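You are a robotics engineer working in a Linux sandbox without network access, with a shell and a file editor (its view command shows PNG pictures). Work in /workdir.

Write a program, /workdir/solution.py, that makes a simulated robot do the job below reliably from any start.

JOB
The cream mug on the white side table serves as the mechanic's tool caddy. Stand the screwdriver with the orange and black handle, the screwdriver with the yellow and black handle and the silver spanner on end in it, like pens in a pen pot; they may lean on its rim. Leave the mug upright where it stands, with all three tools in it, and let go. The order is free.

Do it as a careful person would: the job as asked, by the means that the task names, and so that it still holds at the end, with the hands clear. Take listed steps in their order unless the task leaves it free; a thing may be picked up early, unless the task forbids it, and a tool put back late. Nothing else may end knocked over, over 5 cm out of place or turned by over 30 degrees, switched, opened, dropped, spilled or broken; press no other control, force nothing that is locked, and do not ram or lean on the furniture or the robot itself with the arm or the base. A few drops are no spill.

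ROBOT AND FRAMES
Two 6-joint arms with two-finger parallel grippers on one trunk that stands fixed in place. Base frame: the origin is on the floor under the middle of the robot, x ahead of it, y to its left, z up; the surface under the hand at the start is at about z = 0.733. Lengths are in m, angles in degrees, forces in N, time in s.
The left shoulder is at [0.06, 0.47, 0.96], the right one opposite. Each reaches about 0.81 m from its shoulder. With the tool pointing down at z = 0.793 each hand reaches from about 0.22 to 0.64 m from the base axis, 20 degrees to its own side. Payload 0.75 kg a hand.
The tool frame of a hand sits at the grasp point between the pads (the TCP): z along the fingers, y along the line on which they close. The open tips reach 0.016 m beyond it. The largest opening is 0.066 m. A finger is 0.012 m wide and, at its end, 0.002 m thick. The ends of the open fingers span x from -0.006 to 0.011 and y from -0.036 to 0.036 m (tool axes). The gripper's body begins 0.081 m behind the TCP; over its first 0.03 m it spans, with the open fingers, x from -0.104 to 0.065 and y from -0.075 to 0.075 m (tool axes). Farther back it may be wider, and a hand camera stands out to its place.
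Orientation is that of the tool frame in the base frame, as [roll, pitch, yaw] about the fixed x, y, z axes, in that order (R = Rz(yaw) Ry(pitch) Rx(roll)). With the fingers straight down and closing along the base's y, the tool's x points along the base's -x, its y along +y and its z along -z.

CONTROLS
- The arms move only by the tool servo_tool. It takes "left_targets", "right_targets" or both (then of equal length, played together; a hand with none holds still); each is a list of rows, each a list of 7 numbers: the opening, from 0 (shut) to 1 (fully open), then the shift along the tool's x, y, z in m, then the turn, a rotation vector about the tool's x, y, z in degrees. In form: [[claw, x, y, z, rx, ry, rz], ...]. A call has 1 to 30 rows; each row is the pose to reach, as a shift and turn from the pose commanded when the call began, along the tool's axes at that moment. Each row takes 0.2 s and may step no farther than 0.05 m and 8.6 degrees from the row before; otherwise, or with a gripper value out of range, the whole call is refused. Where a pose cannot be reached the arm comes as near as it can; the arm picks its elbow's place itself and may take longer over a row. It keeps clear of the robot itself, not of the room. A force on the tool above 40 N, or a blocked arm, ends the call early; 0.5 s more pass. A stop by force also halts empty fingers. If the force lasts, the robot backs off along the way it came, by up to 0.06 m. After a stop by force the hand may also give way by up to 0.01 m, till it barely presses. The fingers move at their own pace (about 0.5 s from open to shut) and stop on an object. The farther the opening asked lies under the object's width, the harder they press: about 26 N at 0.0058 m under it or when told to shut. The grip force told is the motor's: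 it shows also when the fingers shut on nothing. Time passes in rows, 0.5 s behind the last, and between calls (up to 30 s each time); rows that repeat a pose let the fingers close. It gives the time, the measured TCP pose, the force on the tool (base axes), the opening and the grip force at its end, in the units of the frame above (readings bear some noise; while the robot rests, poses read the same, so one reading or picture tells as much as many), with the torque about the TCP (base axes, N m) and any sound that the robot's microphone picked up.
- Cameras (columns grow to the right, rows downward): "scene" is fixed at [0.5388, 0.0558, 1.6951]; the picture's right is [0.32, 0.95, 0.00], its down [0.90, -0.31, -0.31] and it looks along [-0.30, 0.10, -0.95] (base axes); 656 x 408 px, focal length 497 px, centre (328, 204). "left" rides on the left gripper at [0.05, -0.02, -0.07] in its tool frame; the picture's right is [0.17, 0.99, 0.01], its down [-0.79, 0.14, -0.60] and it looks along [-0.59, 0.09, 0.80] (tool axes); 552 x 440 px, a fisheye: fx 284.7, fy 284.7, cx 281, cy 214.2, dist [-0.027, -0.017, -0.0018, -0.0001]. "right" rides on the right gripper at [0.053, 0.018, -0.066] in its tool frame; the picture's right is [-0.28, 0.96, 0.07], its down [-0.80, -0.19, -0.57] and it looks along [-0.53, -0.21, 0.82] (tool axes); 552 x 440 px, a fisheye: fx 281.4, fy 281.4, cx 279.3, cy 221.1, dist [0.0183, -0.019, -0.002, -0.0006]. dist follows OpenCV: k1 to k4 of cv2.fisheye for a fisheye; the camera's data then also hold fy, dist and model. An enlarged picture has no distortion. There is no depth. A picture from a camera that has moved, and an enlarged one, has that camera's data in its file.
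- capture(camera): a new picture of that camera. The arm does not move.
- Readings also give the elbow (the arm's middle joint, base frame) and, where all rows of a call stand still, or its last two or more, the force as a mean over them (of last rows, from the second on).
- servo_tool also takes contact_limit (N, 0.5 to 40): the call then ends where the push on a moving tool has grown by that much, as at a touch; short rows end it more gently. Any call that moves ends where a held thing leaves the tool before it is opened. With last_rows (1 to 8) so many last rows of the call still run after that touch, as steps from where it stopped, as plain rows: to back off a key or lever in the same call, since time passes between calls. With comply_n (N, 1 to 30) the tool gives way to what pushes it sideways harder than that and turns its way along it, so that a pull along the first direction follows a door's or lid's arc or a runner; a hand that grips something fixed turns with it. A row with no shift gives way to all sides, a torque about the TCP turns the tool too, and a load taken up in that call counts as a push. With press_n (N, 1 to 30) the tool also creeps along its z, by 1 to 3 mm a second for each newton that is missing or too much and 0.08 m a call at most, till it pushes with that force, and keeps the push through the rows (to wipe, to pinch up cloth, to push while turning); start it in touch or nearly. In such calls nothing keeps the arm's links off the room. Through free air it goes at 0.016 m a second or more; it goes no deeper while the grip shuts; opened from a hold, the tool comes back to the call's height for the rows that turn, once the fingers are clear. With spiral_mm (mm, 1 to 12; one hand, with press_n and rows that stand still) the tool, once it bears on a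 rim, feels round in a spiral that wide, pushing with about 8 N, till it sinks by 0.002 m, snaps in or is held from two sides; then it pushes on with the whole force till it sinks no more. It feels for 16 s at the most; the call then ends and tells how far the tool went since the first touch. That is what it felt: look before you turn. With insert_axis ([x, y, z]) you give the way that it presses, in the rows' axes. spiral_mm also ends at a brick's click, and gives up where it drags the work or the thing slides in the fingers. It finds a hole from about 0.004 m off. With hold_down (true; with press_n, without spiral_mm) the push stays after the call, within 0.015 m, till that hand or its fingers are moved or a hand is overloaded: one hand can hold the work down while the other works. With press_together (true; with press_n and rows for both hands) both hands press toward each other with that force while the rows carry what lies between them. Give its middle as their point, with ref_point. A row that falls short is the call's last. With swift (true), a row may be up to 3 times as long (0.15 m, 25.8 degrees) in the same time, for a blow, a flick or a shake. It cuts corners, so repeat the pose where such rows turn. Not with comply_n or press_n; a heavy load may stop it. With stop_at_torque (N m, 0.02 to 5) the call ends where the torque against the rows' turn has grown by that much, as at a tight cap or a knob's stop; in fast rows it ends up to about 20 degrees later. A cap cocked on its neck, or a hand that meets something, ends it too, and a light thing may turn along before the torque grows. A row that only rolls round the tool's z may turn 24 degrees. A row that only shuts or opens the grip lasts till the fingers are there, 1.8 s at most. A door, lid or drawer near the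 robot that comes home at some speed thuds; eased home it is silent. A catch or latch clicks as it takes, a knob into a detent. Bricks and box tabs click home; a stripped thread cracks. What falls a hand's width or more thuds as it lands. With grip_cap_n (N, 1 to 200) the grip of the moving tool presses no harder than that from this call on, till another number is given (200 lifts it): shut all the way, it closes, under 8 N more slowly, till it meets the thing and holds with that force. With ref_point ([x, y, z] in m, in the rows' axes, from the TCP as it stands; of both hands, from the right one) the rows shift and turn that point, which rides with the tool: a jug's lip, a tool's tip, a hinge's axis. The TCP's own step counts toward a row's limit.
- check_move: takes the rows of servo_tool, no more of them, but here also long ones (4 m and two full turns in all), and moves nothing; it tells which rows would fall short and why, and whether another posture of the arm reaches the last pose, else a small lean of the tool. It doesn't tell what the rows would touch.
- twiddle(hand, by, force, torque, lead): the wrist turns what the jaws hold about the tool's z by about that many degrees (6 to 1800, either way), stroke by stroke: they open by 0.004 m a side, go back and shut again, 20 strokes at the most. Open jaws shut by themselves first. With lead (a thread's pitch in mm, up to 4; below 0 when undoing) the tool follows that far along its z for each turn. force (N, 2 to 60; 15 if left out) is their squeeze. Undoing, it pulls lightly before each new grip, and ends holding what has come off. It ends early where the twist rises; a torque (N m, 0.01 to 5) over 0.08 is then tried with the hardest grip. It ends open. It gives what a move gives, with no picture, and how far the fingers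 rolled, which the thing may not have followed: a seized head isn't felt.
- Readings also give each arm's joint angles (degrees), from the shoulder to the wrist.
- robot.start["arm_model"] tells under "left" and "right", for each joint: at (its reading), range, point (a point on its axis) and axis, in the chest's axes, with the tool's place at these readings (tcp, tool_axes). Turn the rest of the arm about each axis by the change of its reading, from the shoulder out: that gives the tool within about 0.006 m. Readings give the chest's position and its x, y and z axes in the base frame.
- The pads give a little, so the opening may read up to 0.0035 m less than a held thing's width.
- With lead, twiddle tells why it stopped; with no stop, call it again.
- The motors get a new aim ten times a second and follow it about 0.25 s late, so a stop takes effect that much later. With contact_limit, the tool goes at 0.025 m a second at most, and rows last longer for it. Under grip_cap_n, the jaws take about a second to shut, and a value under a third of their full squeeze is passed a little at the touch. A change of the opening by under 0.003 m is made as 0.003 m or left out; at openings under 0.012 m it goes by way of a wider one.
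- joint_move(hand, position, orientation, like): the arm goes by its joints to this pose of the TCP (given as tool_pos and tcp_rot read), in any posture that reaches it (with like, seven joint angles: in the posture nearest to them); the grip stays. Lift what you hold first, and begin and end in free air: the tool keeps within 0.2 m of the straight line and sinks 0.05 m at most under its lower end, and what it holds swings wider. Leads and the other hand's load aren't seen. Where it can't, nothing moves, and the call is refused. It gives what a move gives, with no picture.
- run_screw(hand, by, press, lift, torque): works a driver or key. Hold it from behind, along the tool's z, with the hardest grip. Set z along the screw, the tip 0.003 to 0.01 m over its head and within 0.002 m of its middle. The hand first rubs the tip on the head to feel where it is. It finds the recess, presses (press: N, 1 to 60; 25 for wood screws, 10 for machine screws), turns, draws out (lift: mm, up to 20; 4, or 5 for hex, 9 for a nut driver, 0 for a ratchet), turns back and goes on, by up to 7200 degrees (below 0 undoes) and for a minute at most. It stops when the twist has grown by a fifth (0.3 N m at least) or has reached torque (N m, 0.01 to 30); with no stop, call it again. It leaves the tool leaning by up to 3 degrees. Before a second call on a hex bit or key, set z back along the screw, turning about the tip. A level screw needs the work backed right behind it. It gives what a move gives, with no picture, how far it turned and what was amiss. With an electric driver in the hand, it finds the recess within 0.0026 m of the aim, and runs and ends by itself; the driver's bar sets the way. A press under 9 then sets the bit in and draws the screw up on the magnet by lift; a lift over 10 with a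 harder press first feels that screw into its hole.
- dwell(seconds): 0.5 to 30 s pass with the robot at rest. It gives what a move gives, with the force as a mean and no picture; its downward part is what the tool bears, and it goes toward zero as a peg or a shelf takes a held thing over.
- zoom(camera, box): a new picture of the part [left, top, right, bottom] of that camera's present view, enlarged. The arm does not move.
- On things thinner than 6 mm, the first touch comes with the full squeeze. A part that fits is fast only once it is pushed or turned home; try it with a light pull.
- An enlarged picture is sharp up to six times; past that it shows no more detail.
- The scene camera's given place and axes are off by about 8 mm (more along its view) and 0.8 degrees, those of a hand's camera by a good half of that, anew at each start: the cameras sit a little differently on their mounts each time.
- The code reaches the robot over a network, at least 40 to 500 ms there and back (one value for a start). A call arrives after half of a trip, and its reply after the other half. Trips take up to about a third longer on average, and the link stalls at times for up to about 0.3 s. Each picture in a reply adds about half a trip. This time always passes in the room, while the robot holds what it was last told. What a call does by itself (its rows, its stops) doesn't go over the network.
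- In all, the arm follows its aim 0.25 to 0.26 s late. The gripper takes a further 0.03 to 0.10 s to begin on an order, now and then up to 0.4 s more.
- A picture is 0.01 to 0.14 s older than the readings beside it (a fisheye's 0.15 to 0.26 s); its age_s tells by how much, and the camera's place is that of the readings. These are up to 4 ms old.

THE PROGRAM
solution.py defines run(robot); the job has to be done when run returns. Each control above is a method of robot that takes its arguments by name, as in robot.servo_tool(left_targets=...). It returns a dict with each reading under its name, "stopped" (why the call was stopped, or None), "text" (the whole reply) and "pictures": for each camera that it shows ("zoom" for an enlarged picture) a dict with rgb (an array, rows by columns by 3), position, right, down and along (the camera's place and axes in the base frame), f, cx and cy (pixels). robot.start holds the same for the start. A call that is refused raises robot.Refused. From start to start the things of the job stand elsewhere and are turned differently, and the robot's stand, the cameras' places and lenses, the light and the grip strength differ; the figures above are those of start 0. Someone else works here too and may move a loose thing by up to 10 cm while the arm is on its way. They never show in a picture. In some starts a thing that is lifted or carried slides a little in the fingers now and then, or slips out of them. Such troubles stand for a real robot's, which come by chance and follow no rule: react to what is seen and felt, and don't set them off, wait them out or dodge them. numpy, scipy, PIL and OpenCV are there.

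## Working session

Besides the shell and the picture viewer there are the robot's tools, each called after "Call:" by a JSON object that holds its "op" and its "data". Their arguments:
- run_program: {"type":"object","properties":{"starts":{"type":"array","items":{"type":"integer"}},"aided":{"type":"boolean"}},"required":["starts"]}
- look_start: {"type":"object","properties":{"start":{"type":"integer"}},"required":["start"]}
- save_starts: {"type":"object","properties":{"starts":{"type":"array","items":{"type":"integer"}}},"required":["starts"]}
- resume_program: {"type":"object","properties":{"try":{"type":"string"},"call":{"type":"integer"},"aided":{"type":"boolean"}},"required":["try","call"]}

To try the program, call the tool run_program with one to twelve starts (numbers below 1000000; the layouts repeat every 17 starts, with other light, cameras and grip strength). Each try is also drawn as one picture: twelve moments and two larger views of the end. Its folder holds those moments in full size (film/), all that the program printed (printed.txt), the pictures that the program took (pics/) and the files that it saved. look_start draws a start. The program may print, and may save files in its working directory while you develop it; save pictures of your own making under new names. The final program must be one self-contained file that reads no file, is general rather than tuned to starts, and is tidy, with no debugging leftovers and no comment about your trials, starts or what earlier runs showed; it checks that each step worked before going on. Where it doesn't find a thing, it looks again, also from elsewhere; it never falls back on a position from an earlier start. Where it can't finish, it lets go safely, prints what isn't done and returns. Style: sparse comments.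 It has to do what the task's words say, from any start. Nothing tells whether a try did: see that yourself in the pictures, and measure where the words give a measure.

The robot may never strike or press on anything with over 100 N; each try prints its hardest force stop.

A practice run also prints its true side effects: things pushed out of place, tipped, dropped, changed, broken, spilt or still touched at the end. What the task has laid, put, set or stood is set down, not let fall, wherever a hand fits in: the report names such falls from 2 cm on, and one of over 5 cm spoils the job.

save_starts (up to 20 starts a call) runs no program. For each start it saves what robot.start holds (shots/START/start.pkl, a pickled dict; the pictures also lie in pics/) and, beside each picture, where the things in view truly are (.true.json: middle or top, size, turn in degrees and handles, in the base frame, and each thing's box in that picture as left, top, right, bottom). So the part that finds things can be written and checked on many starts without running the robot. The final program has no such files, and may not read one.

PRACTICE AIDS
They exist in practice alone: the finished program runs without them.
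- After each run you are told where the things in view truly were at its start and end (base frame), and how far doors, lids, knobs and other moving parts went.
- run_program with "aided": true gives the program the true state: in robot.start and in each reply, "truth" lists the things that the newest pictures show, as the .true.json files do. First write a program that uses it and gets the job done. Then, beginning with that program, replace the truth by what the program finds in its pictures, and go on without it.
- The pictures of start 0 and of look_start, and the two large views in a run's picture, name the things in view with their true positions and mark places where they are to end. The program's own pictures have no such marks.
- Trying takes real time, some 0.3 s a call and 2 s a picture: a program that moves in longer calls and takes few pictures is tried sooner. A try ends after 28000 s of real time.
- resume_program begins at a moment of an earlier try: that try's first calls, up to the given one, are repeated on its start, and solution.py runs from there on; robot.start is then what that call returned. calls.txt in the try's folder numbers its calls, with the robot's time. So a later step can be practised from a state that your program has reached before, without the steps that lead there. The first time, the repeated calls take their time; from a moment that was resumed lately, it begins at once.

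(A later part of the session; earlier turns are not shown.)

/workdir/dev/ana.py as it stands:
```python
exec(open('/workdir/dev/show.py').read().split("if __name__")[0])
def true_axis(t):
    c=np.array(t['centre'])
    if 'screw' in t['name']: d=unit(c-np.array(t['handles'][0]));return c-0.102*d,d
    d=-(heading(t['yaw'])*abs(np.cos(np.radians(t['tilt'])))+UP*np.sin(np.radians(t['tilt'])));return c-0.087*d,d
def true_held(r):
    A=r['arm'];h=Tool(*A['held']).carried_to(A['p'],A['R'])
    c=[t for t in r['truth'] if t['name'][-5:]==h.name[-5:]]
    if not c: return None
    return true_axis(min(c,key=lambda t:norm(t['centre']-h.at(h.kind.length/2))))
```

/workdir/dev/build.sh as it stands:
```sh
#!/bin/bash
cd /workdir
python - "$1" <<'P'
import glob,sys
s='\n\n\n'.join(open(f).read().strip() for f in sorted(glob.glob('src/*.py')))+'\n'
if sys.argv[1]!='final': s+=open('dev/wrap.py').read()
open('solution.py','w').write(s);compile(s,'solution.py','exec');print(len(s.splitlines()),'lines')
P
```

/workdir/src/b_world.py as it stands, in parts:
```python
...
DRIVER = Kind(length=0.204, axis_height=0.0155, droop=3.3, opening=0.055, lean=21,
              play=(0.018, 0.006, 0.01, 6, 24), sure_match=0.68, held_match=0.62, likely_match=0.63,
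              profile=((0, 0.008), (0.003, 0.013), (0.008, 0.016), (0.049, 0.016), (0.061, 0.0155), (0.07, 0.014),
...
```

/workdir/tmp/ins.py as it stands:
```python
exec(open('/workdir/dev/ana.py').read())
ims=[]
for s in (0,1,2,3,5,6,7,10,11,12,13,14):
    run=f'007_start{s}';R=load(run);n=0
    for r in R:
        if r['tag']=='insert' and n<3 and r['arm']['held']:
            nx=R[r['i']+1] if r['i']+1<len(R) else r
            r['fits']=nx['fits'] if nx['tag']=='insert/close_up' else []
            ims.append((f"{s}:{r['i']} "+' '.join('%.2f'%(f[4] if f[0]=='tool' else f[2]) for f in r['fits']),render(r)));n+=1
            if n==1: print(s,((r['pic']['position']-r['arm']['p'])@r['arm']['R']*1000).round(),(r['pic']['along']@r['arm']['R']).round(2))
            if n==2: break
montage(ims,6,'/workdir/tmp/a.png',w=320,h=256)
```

```bash
cd /workdir && cat dev/wrap.py && cat dev/ins.py && dev/build.sh dev && ls runs | tail -15
```

```text
# ======== development instrumentation
import pickle,time,inspect,traceback,functools
np.set_printoptions(precision=4,suppress=True,linewidth=200)
LOG=open('log.txt','w');REC=[];ST={'clock':0,'truth':None,'job':None,'F':None}
def log(*a): print('%6.1f'%ST['clock'],*a,file=LOG,flush=True)
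def mm(v): return np.round(np.asarray(v)*1000,1)
def where():
    return '/'.join(f.function for f in inspect.stack(0)[::-1] if f.function in vars(Job) and f.function not in('work','advance','view','attempt','outlooks','close_in','sight_mug','look_at_held'))
def show_truth(T):
    mug=[t for t in T if t['name']=='rod pot']
    if not mug: return
    m=np.array(mug[0]['top']);o='      TRUE mug %s'%mm(m)
    for t in T:
        if t['name'] in('rod pot','mug'): continue
        c=np.array(t['centre'])
        if norm(c[:2]-m[:2])<0.16 and c[2]>m[2]+0.025:
            if 'screw' in t['name']: d=unit(c-np.array(t['handles'][0]));L=0.102
            else: d=-(heading(t['yaw'])*abs(np.cos(np.radians(t['tilt'])))+UP*np.sin(np.radians(t['tilt'])));L=0.087
            o+=' | %s tip %s lean %.0f to %.0f'%(t['name'][:3],mm(c+L*d-m-(L>0.1)*0.01*np.cos(np.radians(t['tilt']))*UP).round().astype(int),np.degrees(np.arccos(-d[2])),bearing(-d))
    log(o)
class Proxy:
    def __init__(s,r): s._r=r;s.start=r.start;s.Refused=r.Refused
    def __getattr__(s,k):
        f=getattr(s._r,k)
        def g(**kw):
            try: r=f(**kw)
            except s.Refused as e: log('REFUSED',k,e);raise
            if r.get('clock') is not None: ST['clock']=r['clock']
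            T=r.pop('truth',None)
            if k in('capture','zoom'):
                job=ST['job'];arm=job.arms.get(kw['camera']);pic=dict(next(iter(r['pictures'].values())))
                pic['rgb']=cv2.imencode('.png',pic['rgb'])[1]
                REC.append(dict(i=len(REC),tag=where(),kind=k,cam=kw['camera'],pic=pic,truth=T,clock=ST['clock'],white=job.whites.get(kw['camera']),
                    arm=arm and dict(p=arm.p,R=arm.R,q=arm.q,width=arm.width,held=arm.held and (arm.held.name,arm.held.end,arm.held.axes)),
                    mug=job.world.mug,standing={n:(t.end,t.axes) for n,t in job.world.standing.items()},fits=[]))
                log('  pic',len(REC)-1,REC[-1]['tag'],k,kw['camera'])
                if T and k=='capture' and 'pick' not in REC[-1]['tag']: show_truth(T)
            else:
                ST['F']=r
                if r.get('stopped'): log('  STOP',k,r['stopped'][:150])
            return r
        return g
def patch(owner,name,after=None,before=None):
    f=owner[name] if isinstance(owner,dict) else getattr(owner,name)
    def g(*a,**k):
        if before: before(*a,**k)
        r=f(*a,**k)
        if after: after(r,*a,**k)
        return r
    if isinstance(owner,dict): owner[name]=g
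    else: setattr(owner,name,g)
def desc(g):
    z=g.R[:,2];return 's%.3f %s pitch %.0f roll %.0f sw %.0f'%(g.station,'A' if g.R[0,0]<0 else 'B',np.degrees(np.arcsin(z[0])),np.degrees(np.arctan2(z[1],-z[2])),np.degrees(np.arcsin(g.R[0,1])))
def a_line(r,arm,p,R=None,**k): log('  line',arm.hand,mm(p),'err',mm(arm.p-p),'q',np.degrees(arm.q).round().astype(int),'F',ST['F'][arm.hand+'_wrist_force'],'w',arm.width)
patch(Arm,'line',a_line)
patch(Arm,'grip',lambda r,arm,*a,**k:log('  grip',a,arm.width,'z',mm(arm.p[2])))
patch(Job,'travel',lambda r,job,arm,q,*a,**k:log('  travel',arm.hand,np.degrees(q).round().astype(int),'err',mm(arm.p-forward(arm.hand,q)[0]),'w',arm.width))
def a_refit(r,view,guess,about,*a,**k):
    t,v=r[:2];REC[-1]['fits'].append(('tool',t.name,t.end,t.axes,v,guess.end,guess.axes));A=REC[-1]['arm']
    h=t.seen_from(A['p'],A['R']) if A else t
    log('    fit %s %.2f'%(t.name[:6],v),'moved',mm((t.at(about)-guess.at(about))@guess.axes),'hand',mm(h.at(about)),'tip',mm(h.tip))
patch(globals(),'refit_tool',a_refit)
def a_lying(r,view,name,*a): t,v=r;REC[-1-(REC[-1]['kind']=='zoom')]['fits'].append(('tool',t.name,t.end,t.axes,v,None,None));log('    lying %s %.2f'%(name[:6],v),mm(t.at(t.kind.length/2)),'%.0f'%bearing(t.axis))
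patch(globals(),'find_lying',a_lying)
patch(globals(),'find_mug',lambda r,*a,**k:(REC[-1]['fits'].append(('mug',r[0],r[1],None)),log('    mug %.2f'%r[1],mm(r[0]))))
patch(globals(),'find_handle',lambda r,*a:log('    handle',r is not None and round(bearing(r))))
patch(globals(),'search',lambda r,*a,**k:ST.update(val=r[1]))
def a_look(v,fix,view,tcp):
    v=ST['val']
    x=np.r_[tcp+fix.tilt(fix.state)@(fix.state[:3]-tcp),fix.state[3:]];REC[-1]['fits'].append(('mug2',x,v,ST['old'],fix.state));log('    rim %.2f'%v,'change',mm(fix.state[:3]-ST['old'][:3]),'rim',mm(fix.state[:3]),'tilt',fix.state[3:].round(1))
patch(Job,'view',lambda v,*a,**k:REC[-1].update(moved=v.moved,white=v.white))
patch(Job,'close_up',lambda v,*a,**k:REC[-1].update(moved=v.moved,white=v.white))
def a_stand(r,view,name,*a): t,v=r;REC[-1]['fits'].append(('tool',t.name,t.end,t.axes,v,None,None)) if v>t.kind.sure_match else 0;log('    standing %s %.2f'%(name[:6],v),'lean %.0f to %.0f'%(np.degrees(np.arccos(-t.axis[2])),bearing(-t.axis)))
patch(globals(),'find_standing',a_stand)
patch(MugFix,'off_axis',lambda r,*a:log('    off axis',mm(r)))
patch(World,'correct',lambda r,w,s:log('  correct',mm(s)))
patch(Arm,'press',lambda r,arm,*a:log('  press moved',mm(arm.p-ST['p0']),'F',ST['F'][arm.hand+'_wrist_force'],'z',mm(arm.p[2])),lambda arm,*a:ST.update(p0=arm.p))
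patch(MugFix,'look',a_look,lambda fix,*a:ST.update(old=fix.state))
patch(Job,'pick',before=lambda job,arm,t,g:log('PICK',arm.hand,t.name,desc(g)))
patch(Job,'lay_down',before=lambda job,arm,*a:log('LAY',arm.hand))
patch(Job,'insert',before=lambda job,arm,*a:log('INSERT',arm.hand))
patch(Job,'survey',before=lambda job,*a:log('SURVEY'))
patch(globals(),'plan_insertion',lambda r,w,h,*a:'insert' in where() and log('  way cost %.1f az %.0f lean %.0f'%(r[1],bearing(r[0].R[:,2]),bearing(r[0].lean)),'entry tip',mm(r[0].tip(0.02)-0.007*UP),'seated tip',mm(r[0].tip(-MUG_DEPTH)-0.007*UP)))
patch(Setback,'__init__',before=lambda s,*a:log('SETBACK',*a,where()))
patch(Job,'__init__',lambda r,job,*a:ST.update(job=job))
run0=run
def run(robot):
    t0=time.time();ST['aided']=robot.start.pop('truth',None) is not None
    try: run0(Proxy(robot))
    except BaseException: log(traceback.format_exc());raise
    finally: pickle.dump(REC,open('log.pkl','wb'));log('real',round(time.time()-t0))
import sys,re,glob,numpy as np
for d in sorted(sum([glob.glob('runs/'+a+'_*') for a in sys.argv[1:]],[]),key=lambda s:(s[:8],int(s.split('start')[1]))):
    L=open(d+'/log.txt').read().splitlines()
    for i,l in enumerate(L):
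        if 'INSERT' not in l: continue
        j=next((k for k in range(i,len(L)) if 'SURVEY' in L[k]),len(L))
        seg=L[i-1:j]
        fits=[re.search(r'fit (\w+) ([-\d.]+).*tip \[(.*)\]',x) for x in seg if ' fit ' in x]
        rims=[re.search(r'rim ([-\d.]+) change \[(.*?)\].*tilt \[(.*)\]',x) for x in seg if ' rim ' in x]
        way=[re.search(r'cost (\S+) az (\S+) lean (\S+)',x) for x in seg if 'way cost' in x]
        print(d[5:].replace('start',''),l.split()[2][0],fits[0][1][:3],'sway %4d'%((int(way[0][3])-int(way[0][2])+180)%360-180) if way else '','fit',' '.join(f[2] for f in fits),'tipz',' '.join('%3.0f'%float(f[3].split()[2]) for f in fits),'| rim',' '.join(r[1] for r in rims),'| chg',' '.join('%2.0f'%np.linalg.norm(np.array(r[2].split(),float)) for r in rims),'| tilt',' '.join('(%s)'%','.join(r[3].split()) for r in rims),' '.join('!'+x[15:60] for x in seg if 'SETBACK' in x))
1369 lines
007_start5
007_start6
007_start7
008_start0
008_start10
008_start11
008_start12
008_start13
008_start14
008_start15
008_start16
008_start2
008_start3
008_start5
008_start6
```

```bash
cd /workdir && sed -i 's/likely_match=0.63/likely_match=0.65/' src/b_world.py && dev/build.sh dev
```

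```text
1369 lines
```

Call:
{"op": "run_program", "data": {"starts": [100,101,102,103,104,105,106,107,108,109,110,116]}}

```text
start 100: the program ran to its end; ended at 203 s after 100 calls; force stops 0; side effects: none; picture: runs/010_start100/film.png
truly, at the start (base frame, m): cross screwdriver middle [0.259, 0.054, 0.757], turned -85.0 degrees; rod pot top [0.305, 0.235, 0.749], turned 83.0 degrees; cross screwdriver middle [0.58, 0.061, 0.757], turned -52.0 degrees; spanner middle [0.464, 0.455, 0.746], turned -2.0 degrees; mug middle [0.307, 0.253, 0.789], turned 83.0 degrees
truly, at the end (base frame, m): cross screwdriver middle [0.279, 0.23, 0.842], turned 51.0 degrees; cross screwdriver middle [0.318, 0.258, 0.836], turned -148.0 degrees; spanner middle [0.321, 0.221, 0.822], turned -41.0 degrees
Setback: the spanner is not where it was
All three tools stand in the mug.

start 101: the program ran to its end; ended at 387 s after 170 calls; force stops 0; side effects: none; picture: runs/010_start101/film.png
truly, at the start (base frame, m): cross screwdriver middle [0.379, -0.066, 0.756], turned 103.0 degrees; rod pot top [0.468, 0.214, 0.747], turned -177.0 degrees; cross screwdriver middle [0.507, -0.157, 0.756], turned 79.0 degrees; spanner middle [0.522, 0.356, 0.744], turned 24.0 degrees; mug middle [0.45, 0.214, 0.788], turned -177.0 degrees
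truly, at the end (base frame, m): cross screwdriver middle [0.48, 0.231, 0.838], turned -153.0 degrees; rod pot top [0.468, 0.215, 0.747], turned -177.0 degrees; cross screwdriver middle [0.456, 0.203, 0.838], turned 39.0 degrees; spanner middle [0.462, 0.194, 0.82], turned -102.0 degrees
Setback: the spanner is not where it was
Setback: the orange screwdriver lies askew in the fingers
All three tools stand in the mug.

start 102: the program ran to its end; ended at 230 s after 120 calls; force stops 0; side effects: none; picture: runs/010_start102/film.png
truly, at the start (base frame, m): cross screwdriver middle [0.399, -0.019, 0.749], turned -167.0 degrees; rod pot top [0.405, 0.3, 0.74], turned 152.0 degrees; cross screwdriver middle [0.506, 0.2, 0.749], turned 164.0 degrees; spanner middle [0.319, 0.448, 0.737], turned 143.0 degrees; mug middle [0.389, 0.308, 0.781], turned 152.0 degrees
truly, at the end (base frame, m): cross screwdriver middle [0.383, 0.284, 0.833], turned 72.0 degrees; rod pot top [0.405, 0.3, 0.74], turned 152.0 degrees; cross screwdriver middle [0.39, 0.333, 0.829], turned -57.0 degrees; spanner middle [0.426, 0.3, 0.813], turned 6.0 degrees
Setback: stopped in row 4 (left hand): the held thing left the tool; the commanded pose is now the measured one
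Setback: stopped in row 7 (left hand): the held thing left the tool; the commanded pose is now the measured one
All three tools stand in the mug.

start 103: the program ran to its end; ended at 281 s after 137 calls; force stops 0; side effects: none; picture: runs/010_start103/film.png
truly, at the start (base frame, m): cross screwdriver middle [0.371, -0.106, 0.747], turned -81.0 degrees; rod pot top [0.574, 0.154, 0.739], turned -100.0 degrees; cross screwdriver middle [0.462, -0.047, 0.747], turned 84.0 degrees; spanner middle [0.452, 0.319, 0.735], turned -53.0 degrees; mug middle [0.57, 0.137, 0.779], turned -100.0 degrees
truly, at the end (base frame, m): cross screwdriver middle [0.57, 0.144, 0.829], turned 72.0 degrees; rod pot top [0.581, 0.159, 0.739], turned -105.0 degrees; cross screwdriver middle [0.564, 0.171, 0.831], turned 6.0 degrees; spanner middle [0.601, 0.165, 0.811], turned 22.0 degrees
Setback: the yellow screwdriver lies askew in the fingers
Setback: the orange screwdriver is not where it was
All three tools stand in the mug.

start 104: the program ran to its end; ended at 317 s after 169 calls; force stops 0; side effects: none; picture: runs/010_start104/film.png
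truly, at the start (base frame, m): cross screwdriver middle [0.277, 0.099, 0.741], turned -14.0 degrees; rod pot top [0.27, 0.273, 0.732], turned -141.0 degrees; cross screwdriver middle [0.52, 0.021, 0.741], turned 93.0 degrees; spanner middle [0.488, 0.36, 0.729], turned 23.0 degrees; mug middle [0.256, 0.261, 0.773], turned -141.0 degrees
truly, at the end (base frame, m): cross screwdriver middle [0.274, 0.255, 0.822], turned 104.0 degrees; cross screwdriver middle [0.29, 0.303, 0.823], turned -126.0 degrees; spanner middle [0.255, 0.258, 0.805], turned -144.0 degrees
Setback: the spanner is not where it was
Not found: orange screwdriver
Not found: orange screwdriver
Not done: not seen in the mug: orange screwdriver

start 105: the program ran to its end; ended at 262 s after 139 calls; force stops 0; side effects: none; picture: runs/010_start105/film.png
truly, at the start (base frame, m): cross screwdriver middle [0.278, -0.031, 0.754], turned -162.0 degrees; rod pot top [0.368, 0.247, 0.746], turned 177.0 degrees; cross screwdriver middle [0.452, -0.088, 0.754], turned -66.0 degrees; spanner middle [0.503, 0.198, 0.743], turned 135.0 degrees; mug middle [0.35, 0.248, 0.786], turned 177.0 degrees
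truly, at the end (base frame, m): cross screwdriver middle [0.385, 0.239, 0.836], turned 136.0 degrees; rod pot top [0.368, 0.247, 0.746], turned 177.0 degrees; cross screwdriver middle [0.378, 0.263, 0.836], turned -134.0 degrees; spanner middle [0.361, 0.227, 0.819], turned -125.0 degrees
Setback: stopped in row 4 (left hand): the held thing left the tool; the commanded pose is now the measured one
Setback: stopped in row 5 (left hand): the held thing left the tool; the commanded pose is now the measured one
All three tools stand in the mug.

start 106: the program ran to its end; ended at 242 s after 135 calls; force stops 0; side effects: none; picture: runs/010_start106/film.png
truly, at the start (base frame, m): cross screwdriver middle [0.226, 0.106, 0.752], turned 178.0 degrees; rod pot top [0.273, 0.28, 0.744], turned -95.0 degrees; cross screwdriver middle [0.379, 0.028, 0.752], turned -80.0 degrees; spanner middle [0.455, 0.449, 0.741], turned -164.0 degrees; mug middle [0.271, 0.262, 0.784], turned -95.0 degrees
truly, at the end (base frame, m): cross screwdriver middle [0.282, 0.265, 0.834], turned 109.0 degrees; rod pot top [0.273, 0.28, 0.744], turned -95.0 degrees; cross screwdriver middle [0.29, 0.311, 0.835], turned -122.0 degrees; spanner middle [0.255, 0.268, 0.817], turned -154.0 degrees
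Setback: the yellow screwdriver is not where it was
Setback: stopped in row 5 (left hand): the held thing left the tool; the commanded pose is now the measured one
All three tools stand in the mug.

start 107: the program ran to its end; ended at 368 s after 198 calls; force stops 0; side effects: none; picture: runs/010_start107/film.png
truly, at the start (base frame, m): cross screwdriver middle [0.458, 0.028, 0.741], turned -25.0 degrees; rod pot top [0.373, 0.181, 0.733], turned -12.0 degrees; cross screwdriver middle [0.51, -0.072, 0.741], turned 4.0 degrees; spanner middle [0.404, 0.383, 0.729], turned -77.0 degrees; mug middle [0.391, 0.178, 0.773], turned -12.0 degrees
truly, at the end (base frame, m): cross screwdriver middle [0.364, 0.193, 0.823], turned 60.0 degrees; rod pot top [0.393, 0.213, 0.733], turned -32.0 degrees; cross screwdriver middle [0.37, 0.241, 0.822], turned -34.0 degrees; spanner middle [0.412, 0.222, 0.806], turned 36.0 degrees
Setback: the spanner is not where it was
Setback: stopped in row 5 (left hand): the held thing left the tool; the commanded pose is now the measured one
Setback: stopped in row 5 (left hand): the held thing left the tool; the commanded pose is now the measured one
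Setback: stopped in row 14 (left hand): the held thing left the tool; the commanded pose is now the measured one
Setback: the yellow screwdriver lies askew in the fingers
All three tools stand in the mug.

start 108: the program ran to its end; ended at 220 s after 111 calls; force stops 0; side effects: none; picture: runs/010_start108/film.png
truly, at the start (base frame, m): cross screwdriver middle [0.25, -0.127, 0.749], turned 175.0 degrees; rod pot top [0.366, 0.015, 0.74], turned -4.0 degrees; cross screwdriver middle [0.468, -0.353, 0.749], turned 83.0 degrees; spanner middle [0.594, 0.06, 0.737], turned 124.0 degrees; mug middle [0.384, 0.014, 0.781], turned -4.0 degrees
truly, at the end (base frame, m): cross screwdriver middle [0.355, 0.025, 0.833], turned -66.0 degrees; cross screwdriver middle [0.364, -0.008, 0.826], turned 68.0 degrees; spanner middle [0.396, 0.004, 0.813], turned -12.0 degrees
All three tools stand in the mug.

start 109: the program ran to its end; ended at 221 s after 106 calls; force stops 0; side effects: none; picture: runs/010_start109/film.png
truly, at the start (base frame, m): cross screwdriver middle [0.225, 0.154, 0.742], turned 83.0 degrees; rod pot top [0.427, 0.211, 0.734], turned -57.0 degrees; cross screwdriver middle [0.518, -0.014, 0.742], turned -50.0 degrees; spanner middle [0.485, 0.348, 0.731], turned -130.0 degrees; mug middle [0.436, 0.196, 0.774], turned -57.0 degrees
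truly, at the end (base frame, m): cross screwdriver middle [0.427, 0.194, 0.824], turned 94.0 degrees; rod pot top [0.427, 0.211, 0.734], turned -57.0 degrees; cross screwdriver middle [0.416, 0.221, 0.828], turned -99.0 degrees; spanner middle [0.447, 0.219, 0.807], turned 29.0 degrees
All three tools stand in the mug.

start 110: the program ran to its end; ended at 277 s after 134 calls; force stops 0; side effects: none; picture: runs/010_start110/film.png
truly, at the start (base frame, m): cross screwdriver middle [0.32, 0.052, 0.746], turned -47.0 degrees; rod pot top [0.49, 0.22, 0.738], turned -11.0 degrees; cross screwdriver middle [0.469, -0.092, 0.746], turned -93.0 degrees; spanner middle [0.488, 0.429, 0.735], turned 86.0 degrees; mug middle [0.508, 0.217, 0.778], turned -11.0 degrees
truly, at the end (base frame, m): cross screwdriver middle [0.503, 0.25, 0.832], turned -128.0 degrees; rod pot top [0.49, 0.22, 0.738], turned -11.0 degrees; cross screwdriver middle [0.481, 0.237, 0.829], turned -97.0 degrees; spanner middle [0.494, 0.199, 0.811], turned -94.0 degrees
Setback: the mug is not where it was
All three tools stand in the mug.

start 116: the program ran to its end; ended at 204 s after 106 calls; force stops 0; side effects: none; picture: runs/010_start116/film.png
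truly, at the start (base frame, m): cross screwdriver middle [0.349, -0.056, 0.755], turned -88.0 degrees; rod pot top [0.338, 0.249, 0.747], turned 137.0 degrees; cross screwdriver middle [0.539, -0.004, 0.755], turned 41.0 degrees; spanner middle [0.518, 0.192, 0.744], turned 151.0 degrees; mug middle [0.325, 0.261, 0.787], turned 137.0 degrees
truly, at the end (base frame, m): cross screwdriver middle [0.349, 0.235, 0.837], turned 130.0 degrees; rod pot top [0.338, 0.248, 0.747], turned 137.0 degrees; cross screwdriver middle [0.326, 0.259, 0.841], turned 9.0 degrees; spanner middle [0.33, 0.229, 0.819], turned -117.0 degrees
All three tools stand in the mug.
```

```bash
cd /workdir && python dev/ins.py 010 | cut -c1-260; ls runs/010_start107 runs/010_start107/film
```

```text
010_100 l spa sway   36 fit 0.73 0.67 0.70 0.69 0.71 tipz  20  21  21  21  21 | rim 0.42 0.26 0.23 | chg 22  9  2 | tilt (-0.6,1.3) (-2.5,0.8) (-1.8,0.3) 
010_100 l yel sway  -34 fit 0.86 0.81 0.83 0.82 0.84 tipz  11  15  14  11  15 | rim 0.68 0.62 0.46 | chg 14  4  3 | tilt (-1.8,-1.3) (-2.5,-1.9) (-2.,-1.8) 
010_100 l ora sway   98 fit 0.77 0.66 0.73 0.75 0.74 tipz  63  62  66  67  59 | rim 0.34 0.29 0.25 | chg 15  5  2 | tilt (0.5,-1.4) (-0.2,-1.7) (-0.7,-1.7) 
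010_101 l spa sway    0 fit 0.73 0.63 0.64 0.65 0.68 tipz  28  29  28  28  28 | rim 0.38 0.38 0.32 | chg 18  5  2 | tilt (-2.5,1.8) (-3.2,1.3) (-3.1,1.) 
010_101 l yel sway   36 fit 0.71 0.78 0.78 0.80 0.79 tipz  42  42  40  43  43 | rim 0.41 0.37 0.38 | chg  3  2  4 | tilt (-2.8,1.2) (-2.3,1.3) (-2.5,0.8) 
010_101 l ora  fit 0.56 tipz  75 | rim  | chg  | tilt  !the orange screwdriver lies askew in the fing
010_101 l ora sway  -68 fit 0.76 0.73 0.74 0.76 0.73 tipz  45  44  46  52  53 | rim 0.29 0.35 0.25 | chg 13  5  4 | tilt (-4.3,0.6) (-3.1,0.7) (-2.1,1.3) 
010_102 l spa sway  -55 fit 0.62 0.67 0.69 0.67 0.65 tipz  36  34  32  32  36 | rim 0.46 0.19 0.16 | chg  6  1  2 | tilt (-1.,-1.7) (-1.2,-1.6) (-1.5,-1.5) 
010_102 l yel sway  -35 fit 0.84 0.79 0.78 0.82 0.82 tipz  26  21  20  21  20 | rim 0.57 0.50 0.37 | chg 10  5  1 | tilt (0.7,2.7) (0.9,2.4) (1.,2.2) 
010_102 l ora sway  -92 fit 0.82 0.72 0.78 0.80 0.79 tipz  19  20  23  21  21 | rim 0.35 0.24 0.22 | chg  9  4  2 | tilt (0.7,1.4) (-0.1,1.4) (-0.3,1.7) 
010_103 l spa sway   20 fit 0.64 0.65 0.67 0.63 0.71 tipz  35  35  35  34  33 | rim 0.42 0.26 0.23 | chg 16  6  3 | tilt (-1.7,-0.2) (-1.6,-0.5) (-1.,-0.5) 
010_103 l yel sway  -39 fit 0.69 0.58 tipz  67  67 | rim  | chg  | tilt  !the yellow screwdriver lies askew in the fing
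010_103 l yel sway  -37 fit 0.76 0.69 0.71 0.73 0.75 tipz  38  33  34  34  34 | rim 0.52 0.42 0.38 | chg 11  8  1 | tilt (0.5,-0.7) (1.1,-0.9) (1.2,-0.9) 
010_103 l ora sway  -94 fit 0.77 0.74 0.76 0.79 0.77 tipz  34  33  31  34  33 | rim 0.33 0.21 0.25 | chg 10  3  6 | tilt (0.8,-0.9) (0.4,-0.9) (1.,-0.8) 
010_104 l spa sway    0 fit 0.65 0.63 0.67 0.66 0.75 tipz  36  37  36  36  36 | rim 0.44 0.34 0.38 | chg  6  4  4 | tilt (0.,0.5) (-0.5,-1.1) (-0.4,-1.) 
010_104 l yel sway   36 fit 0.77 0.82 0.81 0.80 0.80 tipz  37  38  40  39  39 | rim 0.36 0.54 0.47 | chg 11  6  2 | tilt (-1.3,-0.2) (0.2,-0.7) (0.3,-0.8) 
010_104 l ora sway   94 fit 0.75 0.76 0.75 0.80 0.81 tipz  34  36  35  35  38 | rim 0.26 0.37 0.34 | chg 16  9  6 | tilt (1.5,0.) (1.5,-0.3) (1.3,-1.9) 
010_105 l spa sway    0 fit 0.68 tipz  50 | rim  | chg  | tilt  !stopped in row 4 (left hand): the held thing 
010_105 l spa sway    0 fit 0.67 0.65 0.67 0.66 0.65 tipz  59  56  56  58  61 | rim 0.28 0.07 0.19 | chg  8  0  5 | tilt (-1.7,0.3) (-1.7,0.3) (-2.3,-1.1) 
010_105 l yel sway   36 fit 0.75 0.81 0.77 0.81 0.84 tipz  36  35  36  36  34 | rim 0.35 0.13 0.19 | chg  3  6 10 | tilt (-1.,-1.3) (-0.7,-1.9) (-0.5,-2.2) 
010_105 l ora sway   58 fit 0.77 tipz  73 | rim  | chg  | tilt  !stopped in row 5 (left hand): the held thing 
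010_105 l ora sway   57 fit 0.68 0.69 0.68 0.70 0.74 tipz  68  70  69  68  69 | rim 0.16 0.18 0.16 | chg  7  5  1 | tilt (-0.2,1.5) (-0.2,0.3) (0.4,0.5) 
010_106 l spa sway  -19 fit 0.70 0.71 0.68 0.73 0.75 tipz  21  26  26  26  26 | rim 0.44 0.48 0.47 | chg 20  4  4 | tilt (-7.,-2.1) (-6.2,-3.2) (-5.8,-3.5) 
010_106 l yel sway   35 fit 0.82 0.80 0.79 0.82 0.83 tipz  24  28  24  25  27 | rim 0.33 0.54 0.52 | chg 18  4  2 | tilt (-5.,-1.5) (-4.3,-3.7) (-3.6,-3.7) 
010_106 l ora sway   94 fit 0.82 0.82 0.83 0.84 0.86 tipz  30  30  38  33  35 | rim 0.31 0.38 0.36 | chg 24  6  3 | tilt (-3.9,-2.9) (-3.9,-4.4) (-2.2,-5.2) 
010_107 l spa sway    0 fit 0.72 0.66 0.64 0.65 0.71 tipz  30  36  45  40  39 | rim 0.43 0.43 0.28 | chg  8  4  1 | tilt (0.,-2.3) (0.,-1.9) (0.4,-2.1) 
010_107 l yel sway  -66 fit 0.75 tipz  20 | rim  | chg  | tilt  !stopped in row 5 (left hand): the held thing 
010_107 l yel sway  -66 fit 0.76 tipz  23 | rim  | chg  | tilt  !stopped in row 14 (left hand): the held thing
010_107 l yel sway  -40 fit 0.65 0.75 0.72 0.66 0.43 tipz  74  73  71  81  83 | rim 0.49 0.32 0.22 | chg  4  7  4 | tilt (2.9,1.6) (1.8,1.5) (1.4,1.4) !the yellow screwdriver lies askew in the fing
010_107 l yel sway  -52 fit 0.78 0.76 0.77 0.76 0.79 tipz  33  33  34  38  33 | rim 0.55 0.41 0.32 | chg  4  2 10 | tilt (-0.1,1.6) (-0.9,0.6) (-1.1,0.8) 
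010_107 l ora sway  -95 fit 0.68 0.81 0.79 0.81 0.79 tipz  38  33  34  37  33 | rim 0.43 0.30 0.26 | chg  8  4  4 | tilt (-1.,2.2) (-1.2,1.4) (-1.7,0.9) 
010_108 l spa sway    0 fit 0.66 0.64 0.62 0.65 0.66 tipz  59  64  59  60  60 | rim 0.40 0.36 0.36 | chg 10  6  2 | tilt (-1.3,-0.2) (-0.5,-0.1) (-0.9,-0.1) 
010_108 r yel sway   36 fit 0.67 0.76 0.77 0.77 0.79 tipz  32  34  35  34  34 | rim 0.49 0.44 0.48 | chg 10  1  1 | tilt (-1.1,-2.5) (-1.,-2.3) (-0.9,-2.4) 
010_108 r ora sway   94 fit 0.83 0.78 0.79 0.83 0.72 tipz  33  36  30  36  58 | rim 0.38 0.33 0.32 | chg 12  1  2 | tilt (0.,-2.1) (0.3,-2.2) (0.4,-2.5) 
010_109 l spa sway    0 fit 0.73 0.66 0.68 0.65 0.74 tipz  29  31  30  30  30 | rim 0.42 0.36 0.31 | chg 14  4  4 | tilt (0.6,-2.8) (0.7,-2.4) (0.8,-2.) 
010_109 l yel sway  -35 fit 0.79 0.78 0.76 0.80 0.81 tipz  26  21  17  22  21 | rim 0.60 0.59 0.47 | chg  7  7  1 | tilt (2.5,-0.2) (2.6,-1.4) (2.2,-0.6) 
010_109 l ora sway   71 fit 0.69 0.62 0.63 0.66 0.71 tipz  65  64  66  63  64 | rim 0.28 0.18 0.16 | chg 11  5  5 | tilt (0.4,-2.5) (-0.2,-2.4) (0.8,-1.9) 
010_110 l spa sway    0 fit 0.59 0.65 0.66 0.68 tipz  35  36  34  35 | rim 0.08 0.02 0.11 | chg  0  0  0 | tilt (0.,0.) (0.,0.) (0.,0.) !the mug is not where it was insert
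010_110 l spa sway    0 fit 0.64 0.61 0.63 0.65 0.66 0.66 0.67 tipz  22  20  19  21  18  16  15 | rim 0.11 0.05 0.13 -0.00 0.10 | chg  0  0 18  0  0 | tilt (0.,0.) (0.,0.) (0.1,-1.) (0.1,-1.) (0.1,-1.) 
010_110 l yel sway   36 fit 0.82 0.81 0.81 0.84 0.81 tipz  34  37  33  34  36 | rim 0.37 0.16 0.20 | chg 14 15  4 | tilt (1.6,-3.2) (0.7,-3.1) (0.2,-2.8) 
010_110 l ora sway   69 fit 0.83 0.79 0.78 0.81 0.83 tipz  45  46  44  44  42 | rim 0.28 0.15 0.18 | chg 13 12  5 | tilt (1.2,-2.8) (0.9,-3.5) (1.2,-4.2) 
010_116 l spa sway    0 fit 0.68 0.57 0.60 0.67 0.73 tipz  36  36  35  35  35 | rim 0.33 0.31 0.31 | chg 14  5  1 | tilt (0.2,2.7) (-0.3,1.9) (-0.4,1.9) 
010_116 l yel sway   36 fit 0.71 0.79 0.78 0.82 0.81 tipz  34  34  35  36  35 | rim 0.28 0.37 0.37 | chg  8  9  4 | tilt (-2.4,4.) (-1.8,3.2) (-1.3,2.5) 
010_116 l ora sway  -67 fit 0.80 0.77 0.75 0.78 0.79 tipz  33  35  37  35  34 | rim 0.44 0.35 0.31 | chg  8  2  3 | tilt (-1.1,1.8) (-0.9,1.4) (-0.4,1.7) 
runs/010_start107:
calls.txt
film
film.png
log.pkl
log.txt
pics
printed.txt
solution.py

runs/010_start107/film:
00_0s.png
01_18s.png
02_38s.png
03_66s.png
04_87s.png
05_110s.png
06_146s.png
07_178s.png
08_230s.png
09_274s.png
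10_318s.png
11_368s.png
```

View /workdir/runs/010_start107/film.png

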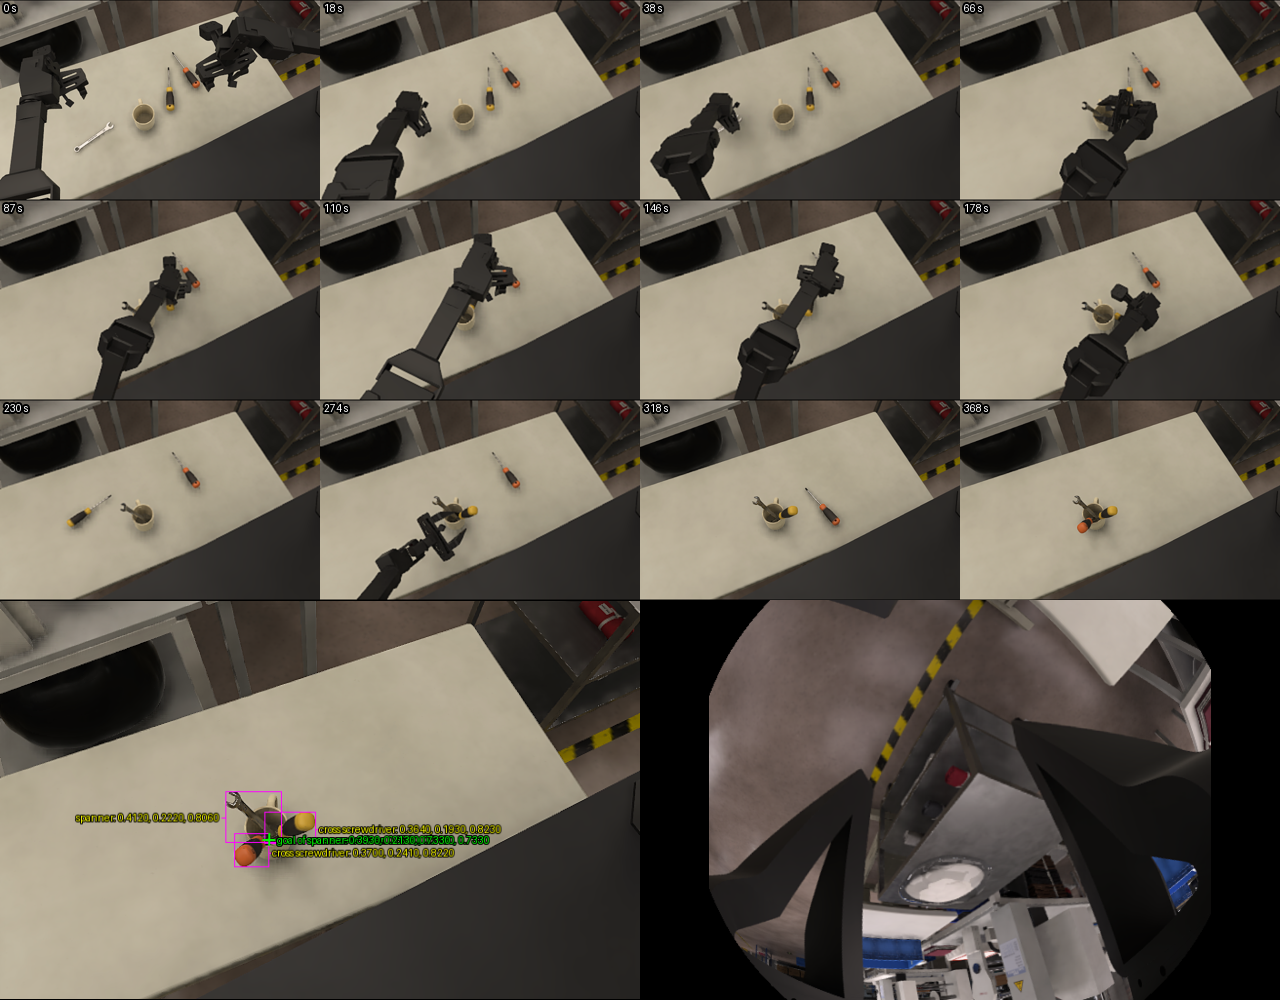

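View /workdir/runs/010_start104/film.png

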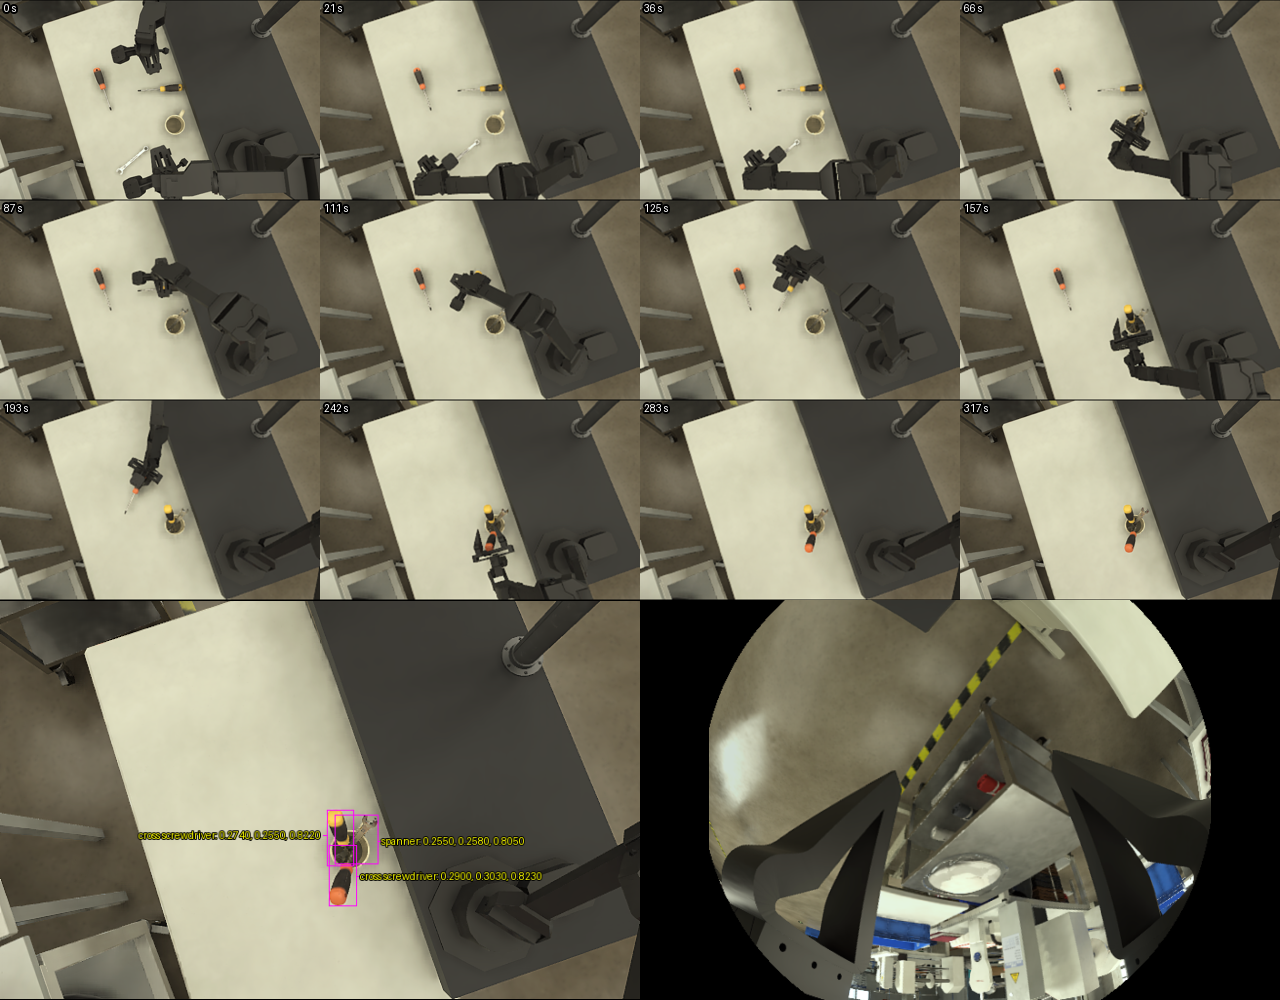

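```bash
cd /workdir && grep -n -E "SURVEY|PICK|INSERT|LAY|SETBACK| mug " runs/010_start107/log.txt | cut -c1-170; sed -n '/^ 1[678][0-9]\./,/^ 21[0-9]/p' runs/010_start107/log.txt | cut -c1-190 | head -90
```

```text
1:   0.0 SURVEY
3:   7.0     mug 0.86 [367.4 179.2 733.9]
12:   7.0 PICK left spanner s0.055 A pitch 11 roll 0 sw 0
20:  15.3 SETBACK the spanner is not where it was pick
22:  17.8 SURVEY
24:  21.3     mug 0.86 [367.3 179.3 734.1]
33:  21.3 PICK left spanner s0.055 A pitch 11 roll 0 sw 0
47:  39.4 INSERT left
74:  68.6 SURVEY
76:  74.6     mug 0.78 [370.1 180.1 728.9]
85:  74.6 PICK left yellow screwdriver s0.047 A pitch 4 roll 0 sw 0
99:  95.2 INSERT left
104:  97.8 SETBACK stopped in row 5 (left hand): the held thing left the tool; the commanded pose is now the measured one insert/travel
105:  97.8 SURVEY
107: 102.3     mug 0.77 [372.2 184.4 728. ]
118: 106.6     mug 0.79 [372.5 188.  723.8]
124: 109.9     mug 0.71 [369.  187.5 734.1]
128: 109.9 PICK left yellow screwdriver s0.087 A pitch 4 roll 8 sw 0
143: 129.8 SETBACK stopped in row 5 (left hand): the held thing left the tool; the commanded pose is now the measured one pick
146: 133.5 SURVEY
148: 138.1     mug 0.78 [371.3 180.7 727.7]
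157: 138.1 PICK left yellow screwdriver s0.047 A pitch 4 roll 8 sw 0
171: 158.2 INSERT left
176: 162.6 SETBACK stopped in row 14 (left hand): the held thing left the tool; the commanded pose is now the measured one insert/travel
177: 162.6 SURVEY
179: 167.7     mug 0.79 [372.3 185.9 727.3]
188: 167.7 PICK left yellow screwdriver s0.047 A pitch 23 roll 8 sw 0
201: 186.3 INSERT left
225: 205.0 SETBACK the yellow screwdriver lies askew in the fingers insert
227: 209.8 LAY left
233: 225.8 SURVEY
235: 230.2     mug 0.78 [375.1 189.7 729.4]
244: 230.2 PICK left yellow screwdriver s0.047 A pitch 11 roll 0 sw 0
258: 249.3 INSERT left
285: 274.4 SURVEY
287: 278.6     mug 0.63 [389.8 215.1 727.6]
296: 278.6 PICK right orange screwdriver s0.047 A pitch 17 roll 0 sw 0
310: 301.2 LAY right
316: 312.8 SURVEY
318: 318.0     mug 0.63 [393.  216.9 727.3]
327: 318.0 PICK left orange screwdriver s0.047 A pitch 11 roll 0 sw 0
341: 338.0 INSERT left
368: 363.4 SURVEY
370: 367.6     mug 0.48 [395.2 219.4 727.5]
 162.6   STOP servo_tool stopped in row 14 (left hand): the held thing left the tool; the commanded pose is now the measured one
 162.6 SETBACK stopped in row 14 (left hand): the held thing left the tool; the commanded pose is now the measured one insert/travel
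 162.6 SURVEY
 167.7   pic 31 survey capture scene
 167.7     mug 0.79 [372.3 185.9 727.3]
 167.7   pic 32 survey/close_up zoom scene
 167.7     handle -12
 167.7     lying spanne 0.35 [772.6 433.6 722.5] 88
 167.7     standing spanne 0.49 lean 33 to 54
 167.7     lying yellow 0.71 [376.6 138.5 734.5] 30
 167.7     standing yellow 0.51 lean 20 to 170
 167.7     lying orange 0.82 [508.4 -72.1 730.6] 3
 167.7     standing orange 0.51 lean 20 to 170
 167.7 PICK left yellow screwdriver s0.047 A pitch 23 roll 8 sw 0
 174.7   travel left [ -64   36   85   21   69 -101] err [ 2.6  4.1 -4.6] w 0.066
 174.7   pic 33 pick capture left
 174.7     fit yellow 0.79 moved [ 7.7 -0.8  2.4] hand [ 8.3 -3.5 81.2] tip [-136.2    3.7  142.3]
 176.4   line left [340.  108.6 791.9] err [ 1.4  1.7 -0.8] q [ -60   40   86   22   65 -102] F [-0.5, -1.6, 4.3] w 0.066
 176.4   pic 34 pick capture left
 176.4     fit yellow 0.84 moved [-1.4 -2.4  0.4] hand [19.9 -3.1 44. ] tip [-125.5   -1.3  103.3]
 177.9   line left [338.5 107.  778.5] err [ 1.6 -2.5  1.4] q [ -61   41   85   22   63 -103] F [-6.3, 12.5, 5.4] w 0.055
 179.3   line left [336.2 108.6 760.1] err [ 0.   3.5 -1.8] q [ -61   43   87   22   61 -105] F [1.0, -0.5, 5.6] w 0.055
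 182.3   press moved [-1.6  1.3 -9.6] F [-3.1, 5.7, 9.7] z 748.7
 184.8   grip (0.0,) 0.031 z 747.4
 184.8   correct [3.7 0.2 2. ]
 186.3   line left [333.5 113.3 787.4] err [-2.4  1.1 -3.2] q [ -61   40   88   21   65 -103] F [6.6, -11.0, -10.0] w 0.031
 186.3 INSERT left
 186.3   pic 35 insert capture left
 186.3     fit yellow 0.65 moved [ 1.5 -1.5  0.8] hand [-1.6 -1.5  3.9] tip [-141.9  -10.6   73.7]
 186.3   way cost 0.2 az -140 lean -180 entry tip [  2.   9. 108.] seated tip [21.  9.  0.]
 190.1   travel left [-28  18  73 -44 104 -63] err [-1.7  2.7 -0.4] w 0.031
 190.1   pic 36 insert capture left
 190.1     fit yellow 0.75 moved [-2.7 -0.  -0.3] hand [ 0.9 -1.3  3. ] tip [-139.4  -11.6   72.7]
 190.1     rim 0.49 change [-3.6 -1.9  0.1] rim [373.1 184.  822.3] tilt [2.9 1.6]
 192.0   line left [ 319.8  196.8 1069.9] err [ 0.2  1.3 -0.8] q [-26  12  85 -42 104 -60] F [15.7, -9.0, 0.2] w 0.031
 194.7   line left [319.8 196.8 989.9] err [-0.1 -1.2  1.5] q [-27  15  95 -40  93 -51] F [0.8, 0.3, 5.5] w 0.031
 194.7   pic 37 insert capture left
 194.7     fit yellow 0.72 moved [ 0.9  0.2 -0.3] hand [ 0.2 -1.2  3.6] tip [-141.2  -13.2   70.7]
 194.7     rim 0.32 change [-1.   5.   4.3] rim [372.2 189.  826.6] tilt [1.8 1.5]
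 196.6   line left [316.7 201.5 987.8] err [ 0.3 -1.2 -1.2] q [-26  15  97 -41  92 -48] F [15.8, -7.3, -2.0] w 0.031
 198.7   line left [326.2 201.5 933.8] err [-1.1  0.4  1.2] q [-25  20 100 -40  86 -42] F [1.4, -0.4, 5.7] w 0.031
 198.7   pic 38 insert capture left
 198.7     fit yellow 0.66 moved [ 0.7 -0.1  0.8] hand [-0.7 -1.3  3.2] tip [-136.7  -13.1   80.7]
 198.7     rim 0.22 change [ 1.3  0.9 -3.6] rim [373.5 189.9 823. ] tilt [1.4 1.4]
 198.7     off axis 3.3
 200.7   line left [337.1 208.4 927.9] err [-0.2 -1.4  4.1] q [-24  22  98 -40  88 -42] F [-12.6, 3.8, 1.6] w 0.0308
 202.8   line left [342.4 208.4 897.9] err [-1.2 -1.9 11.5] q [-23  24  99 -42  85 -39] F [-5.2, 6.1, 21.6] w 0.0304
 205.0   press moved [0.3 0.3 0. ] F [-3.0, 1.1, 8.9] z 909.4
 205.0   pic 39 insert capture left
 205.0     fit yellow 0.43 moved [ 6.2 -1.4  4.4] hand [-8.1 -3.2  2.3] tip [-141.4  -23.    83. ]
 205.0 SETBACK the yellow screwdriver lies askew in the fingers insert
 209.8   line left [ 319.8  196.8 1069.9] err [ 1.1 -1.1 -4. ] q [-27  12  84 -41 103 -60] F [2.5, -1.2, -8.6] w 0.0297
 209.8 LAY left
 216.4   travel left [ -2  24 111 -30  35  98] err [0.5 2.1 0.5] w 0.0297
```

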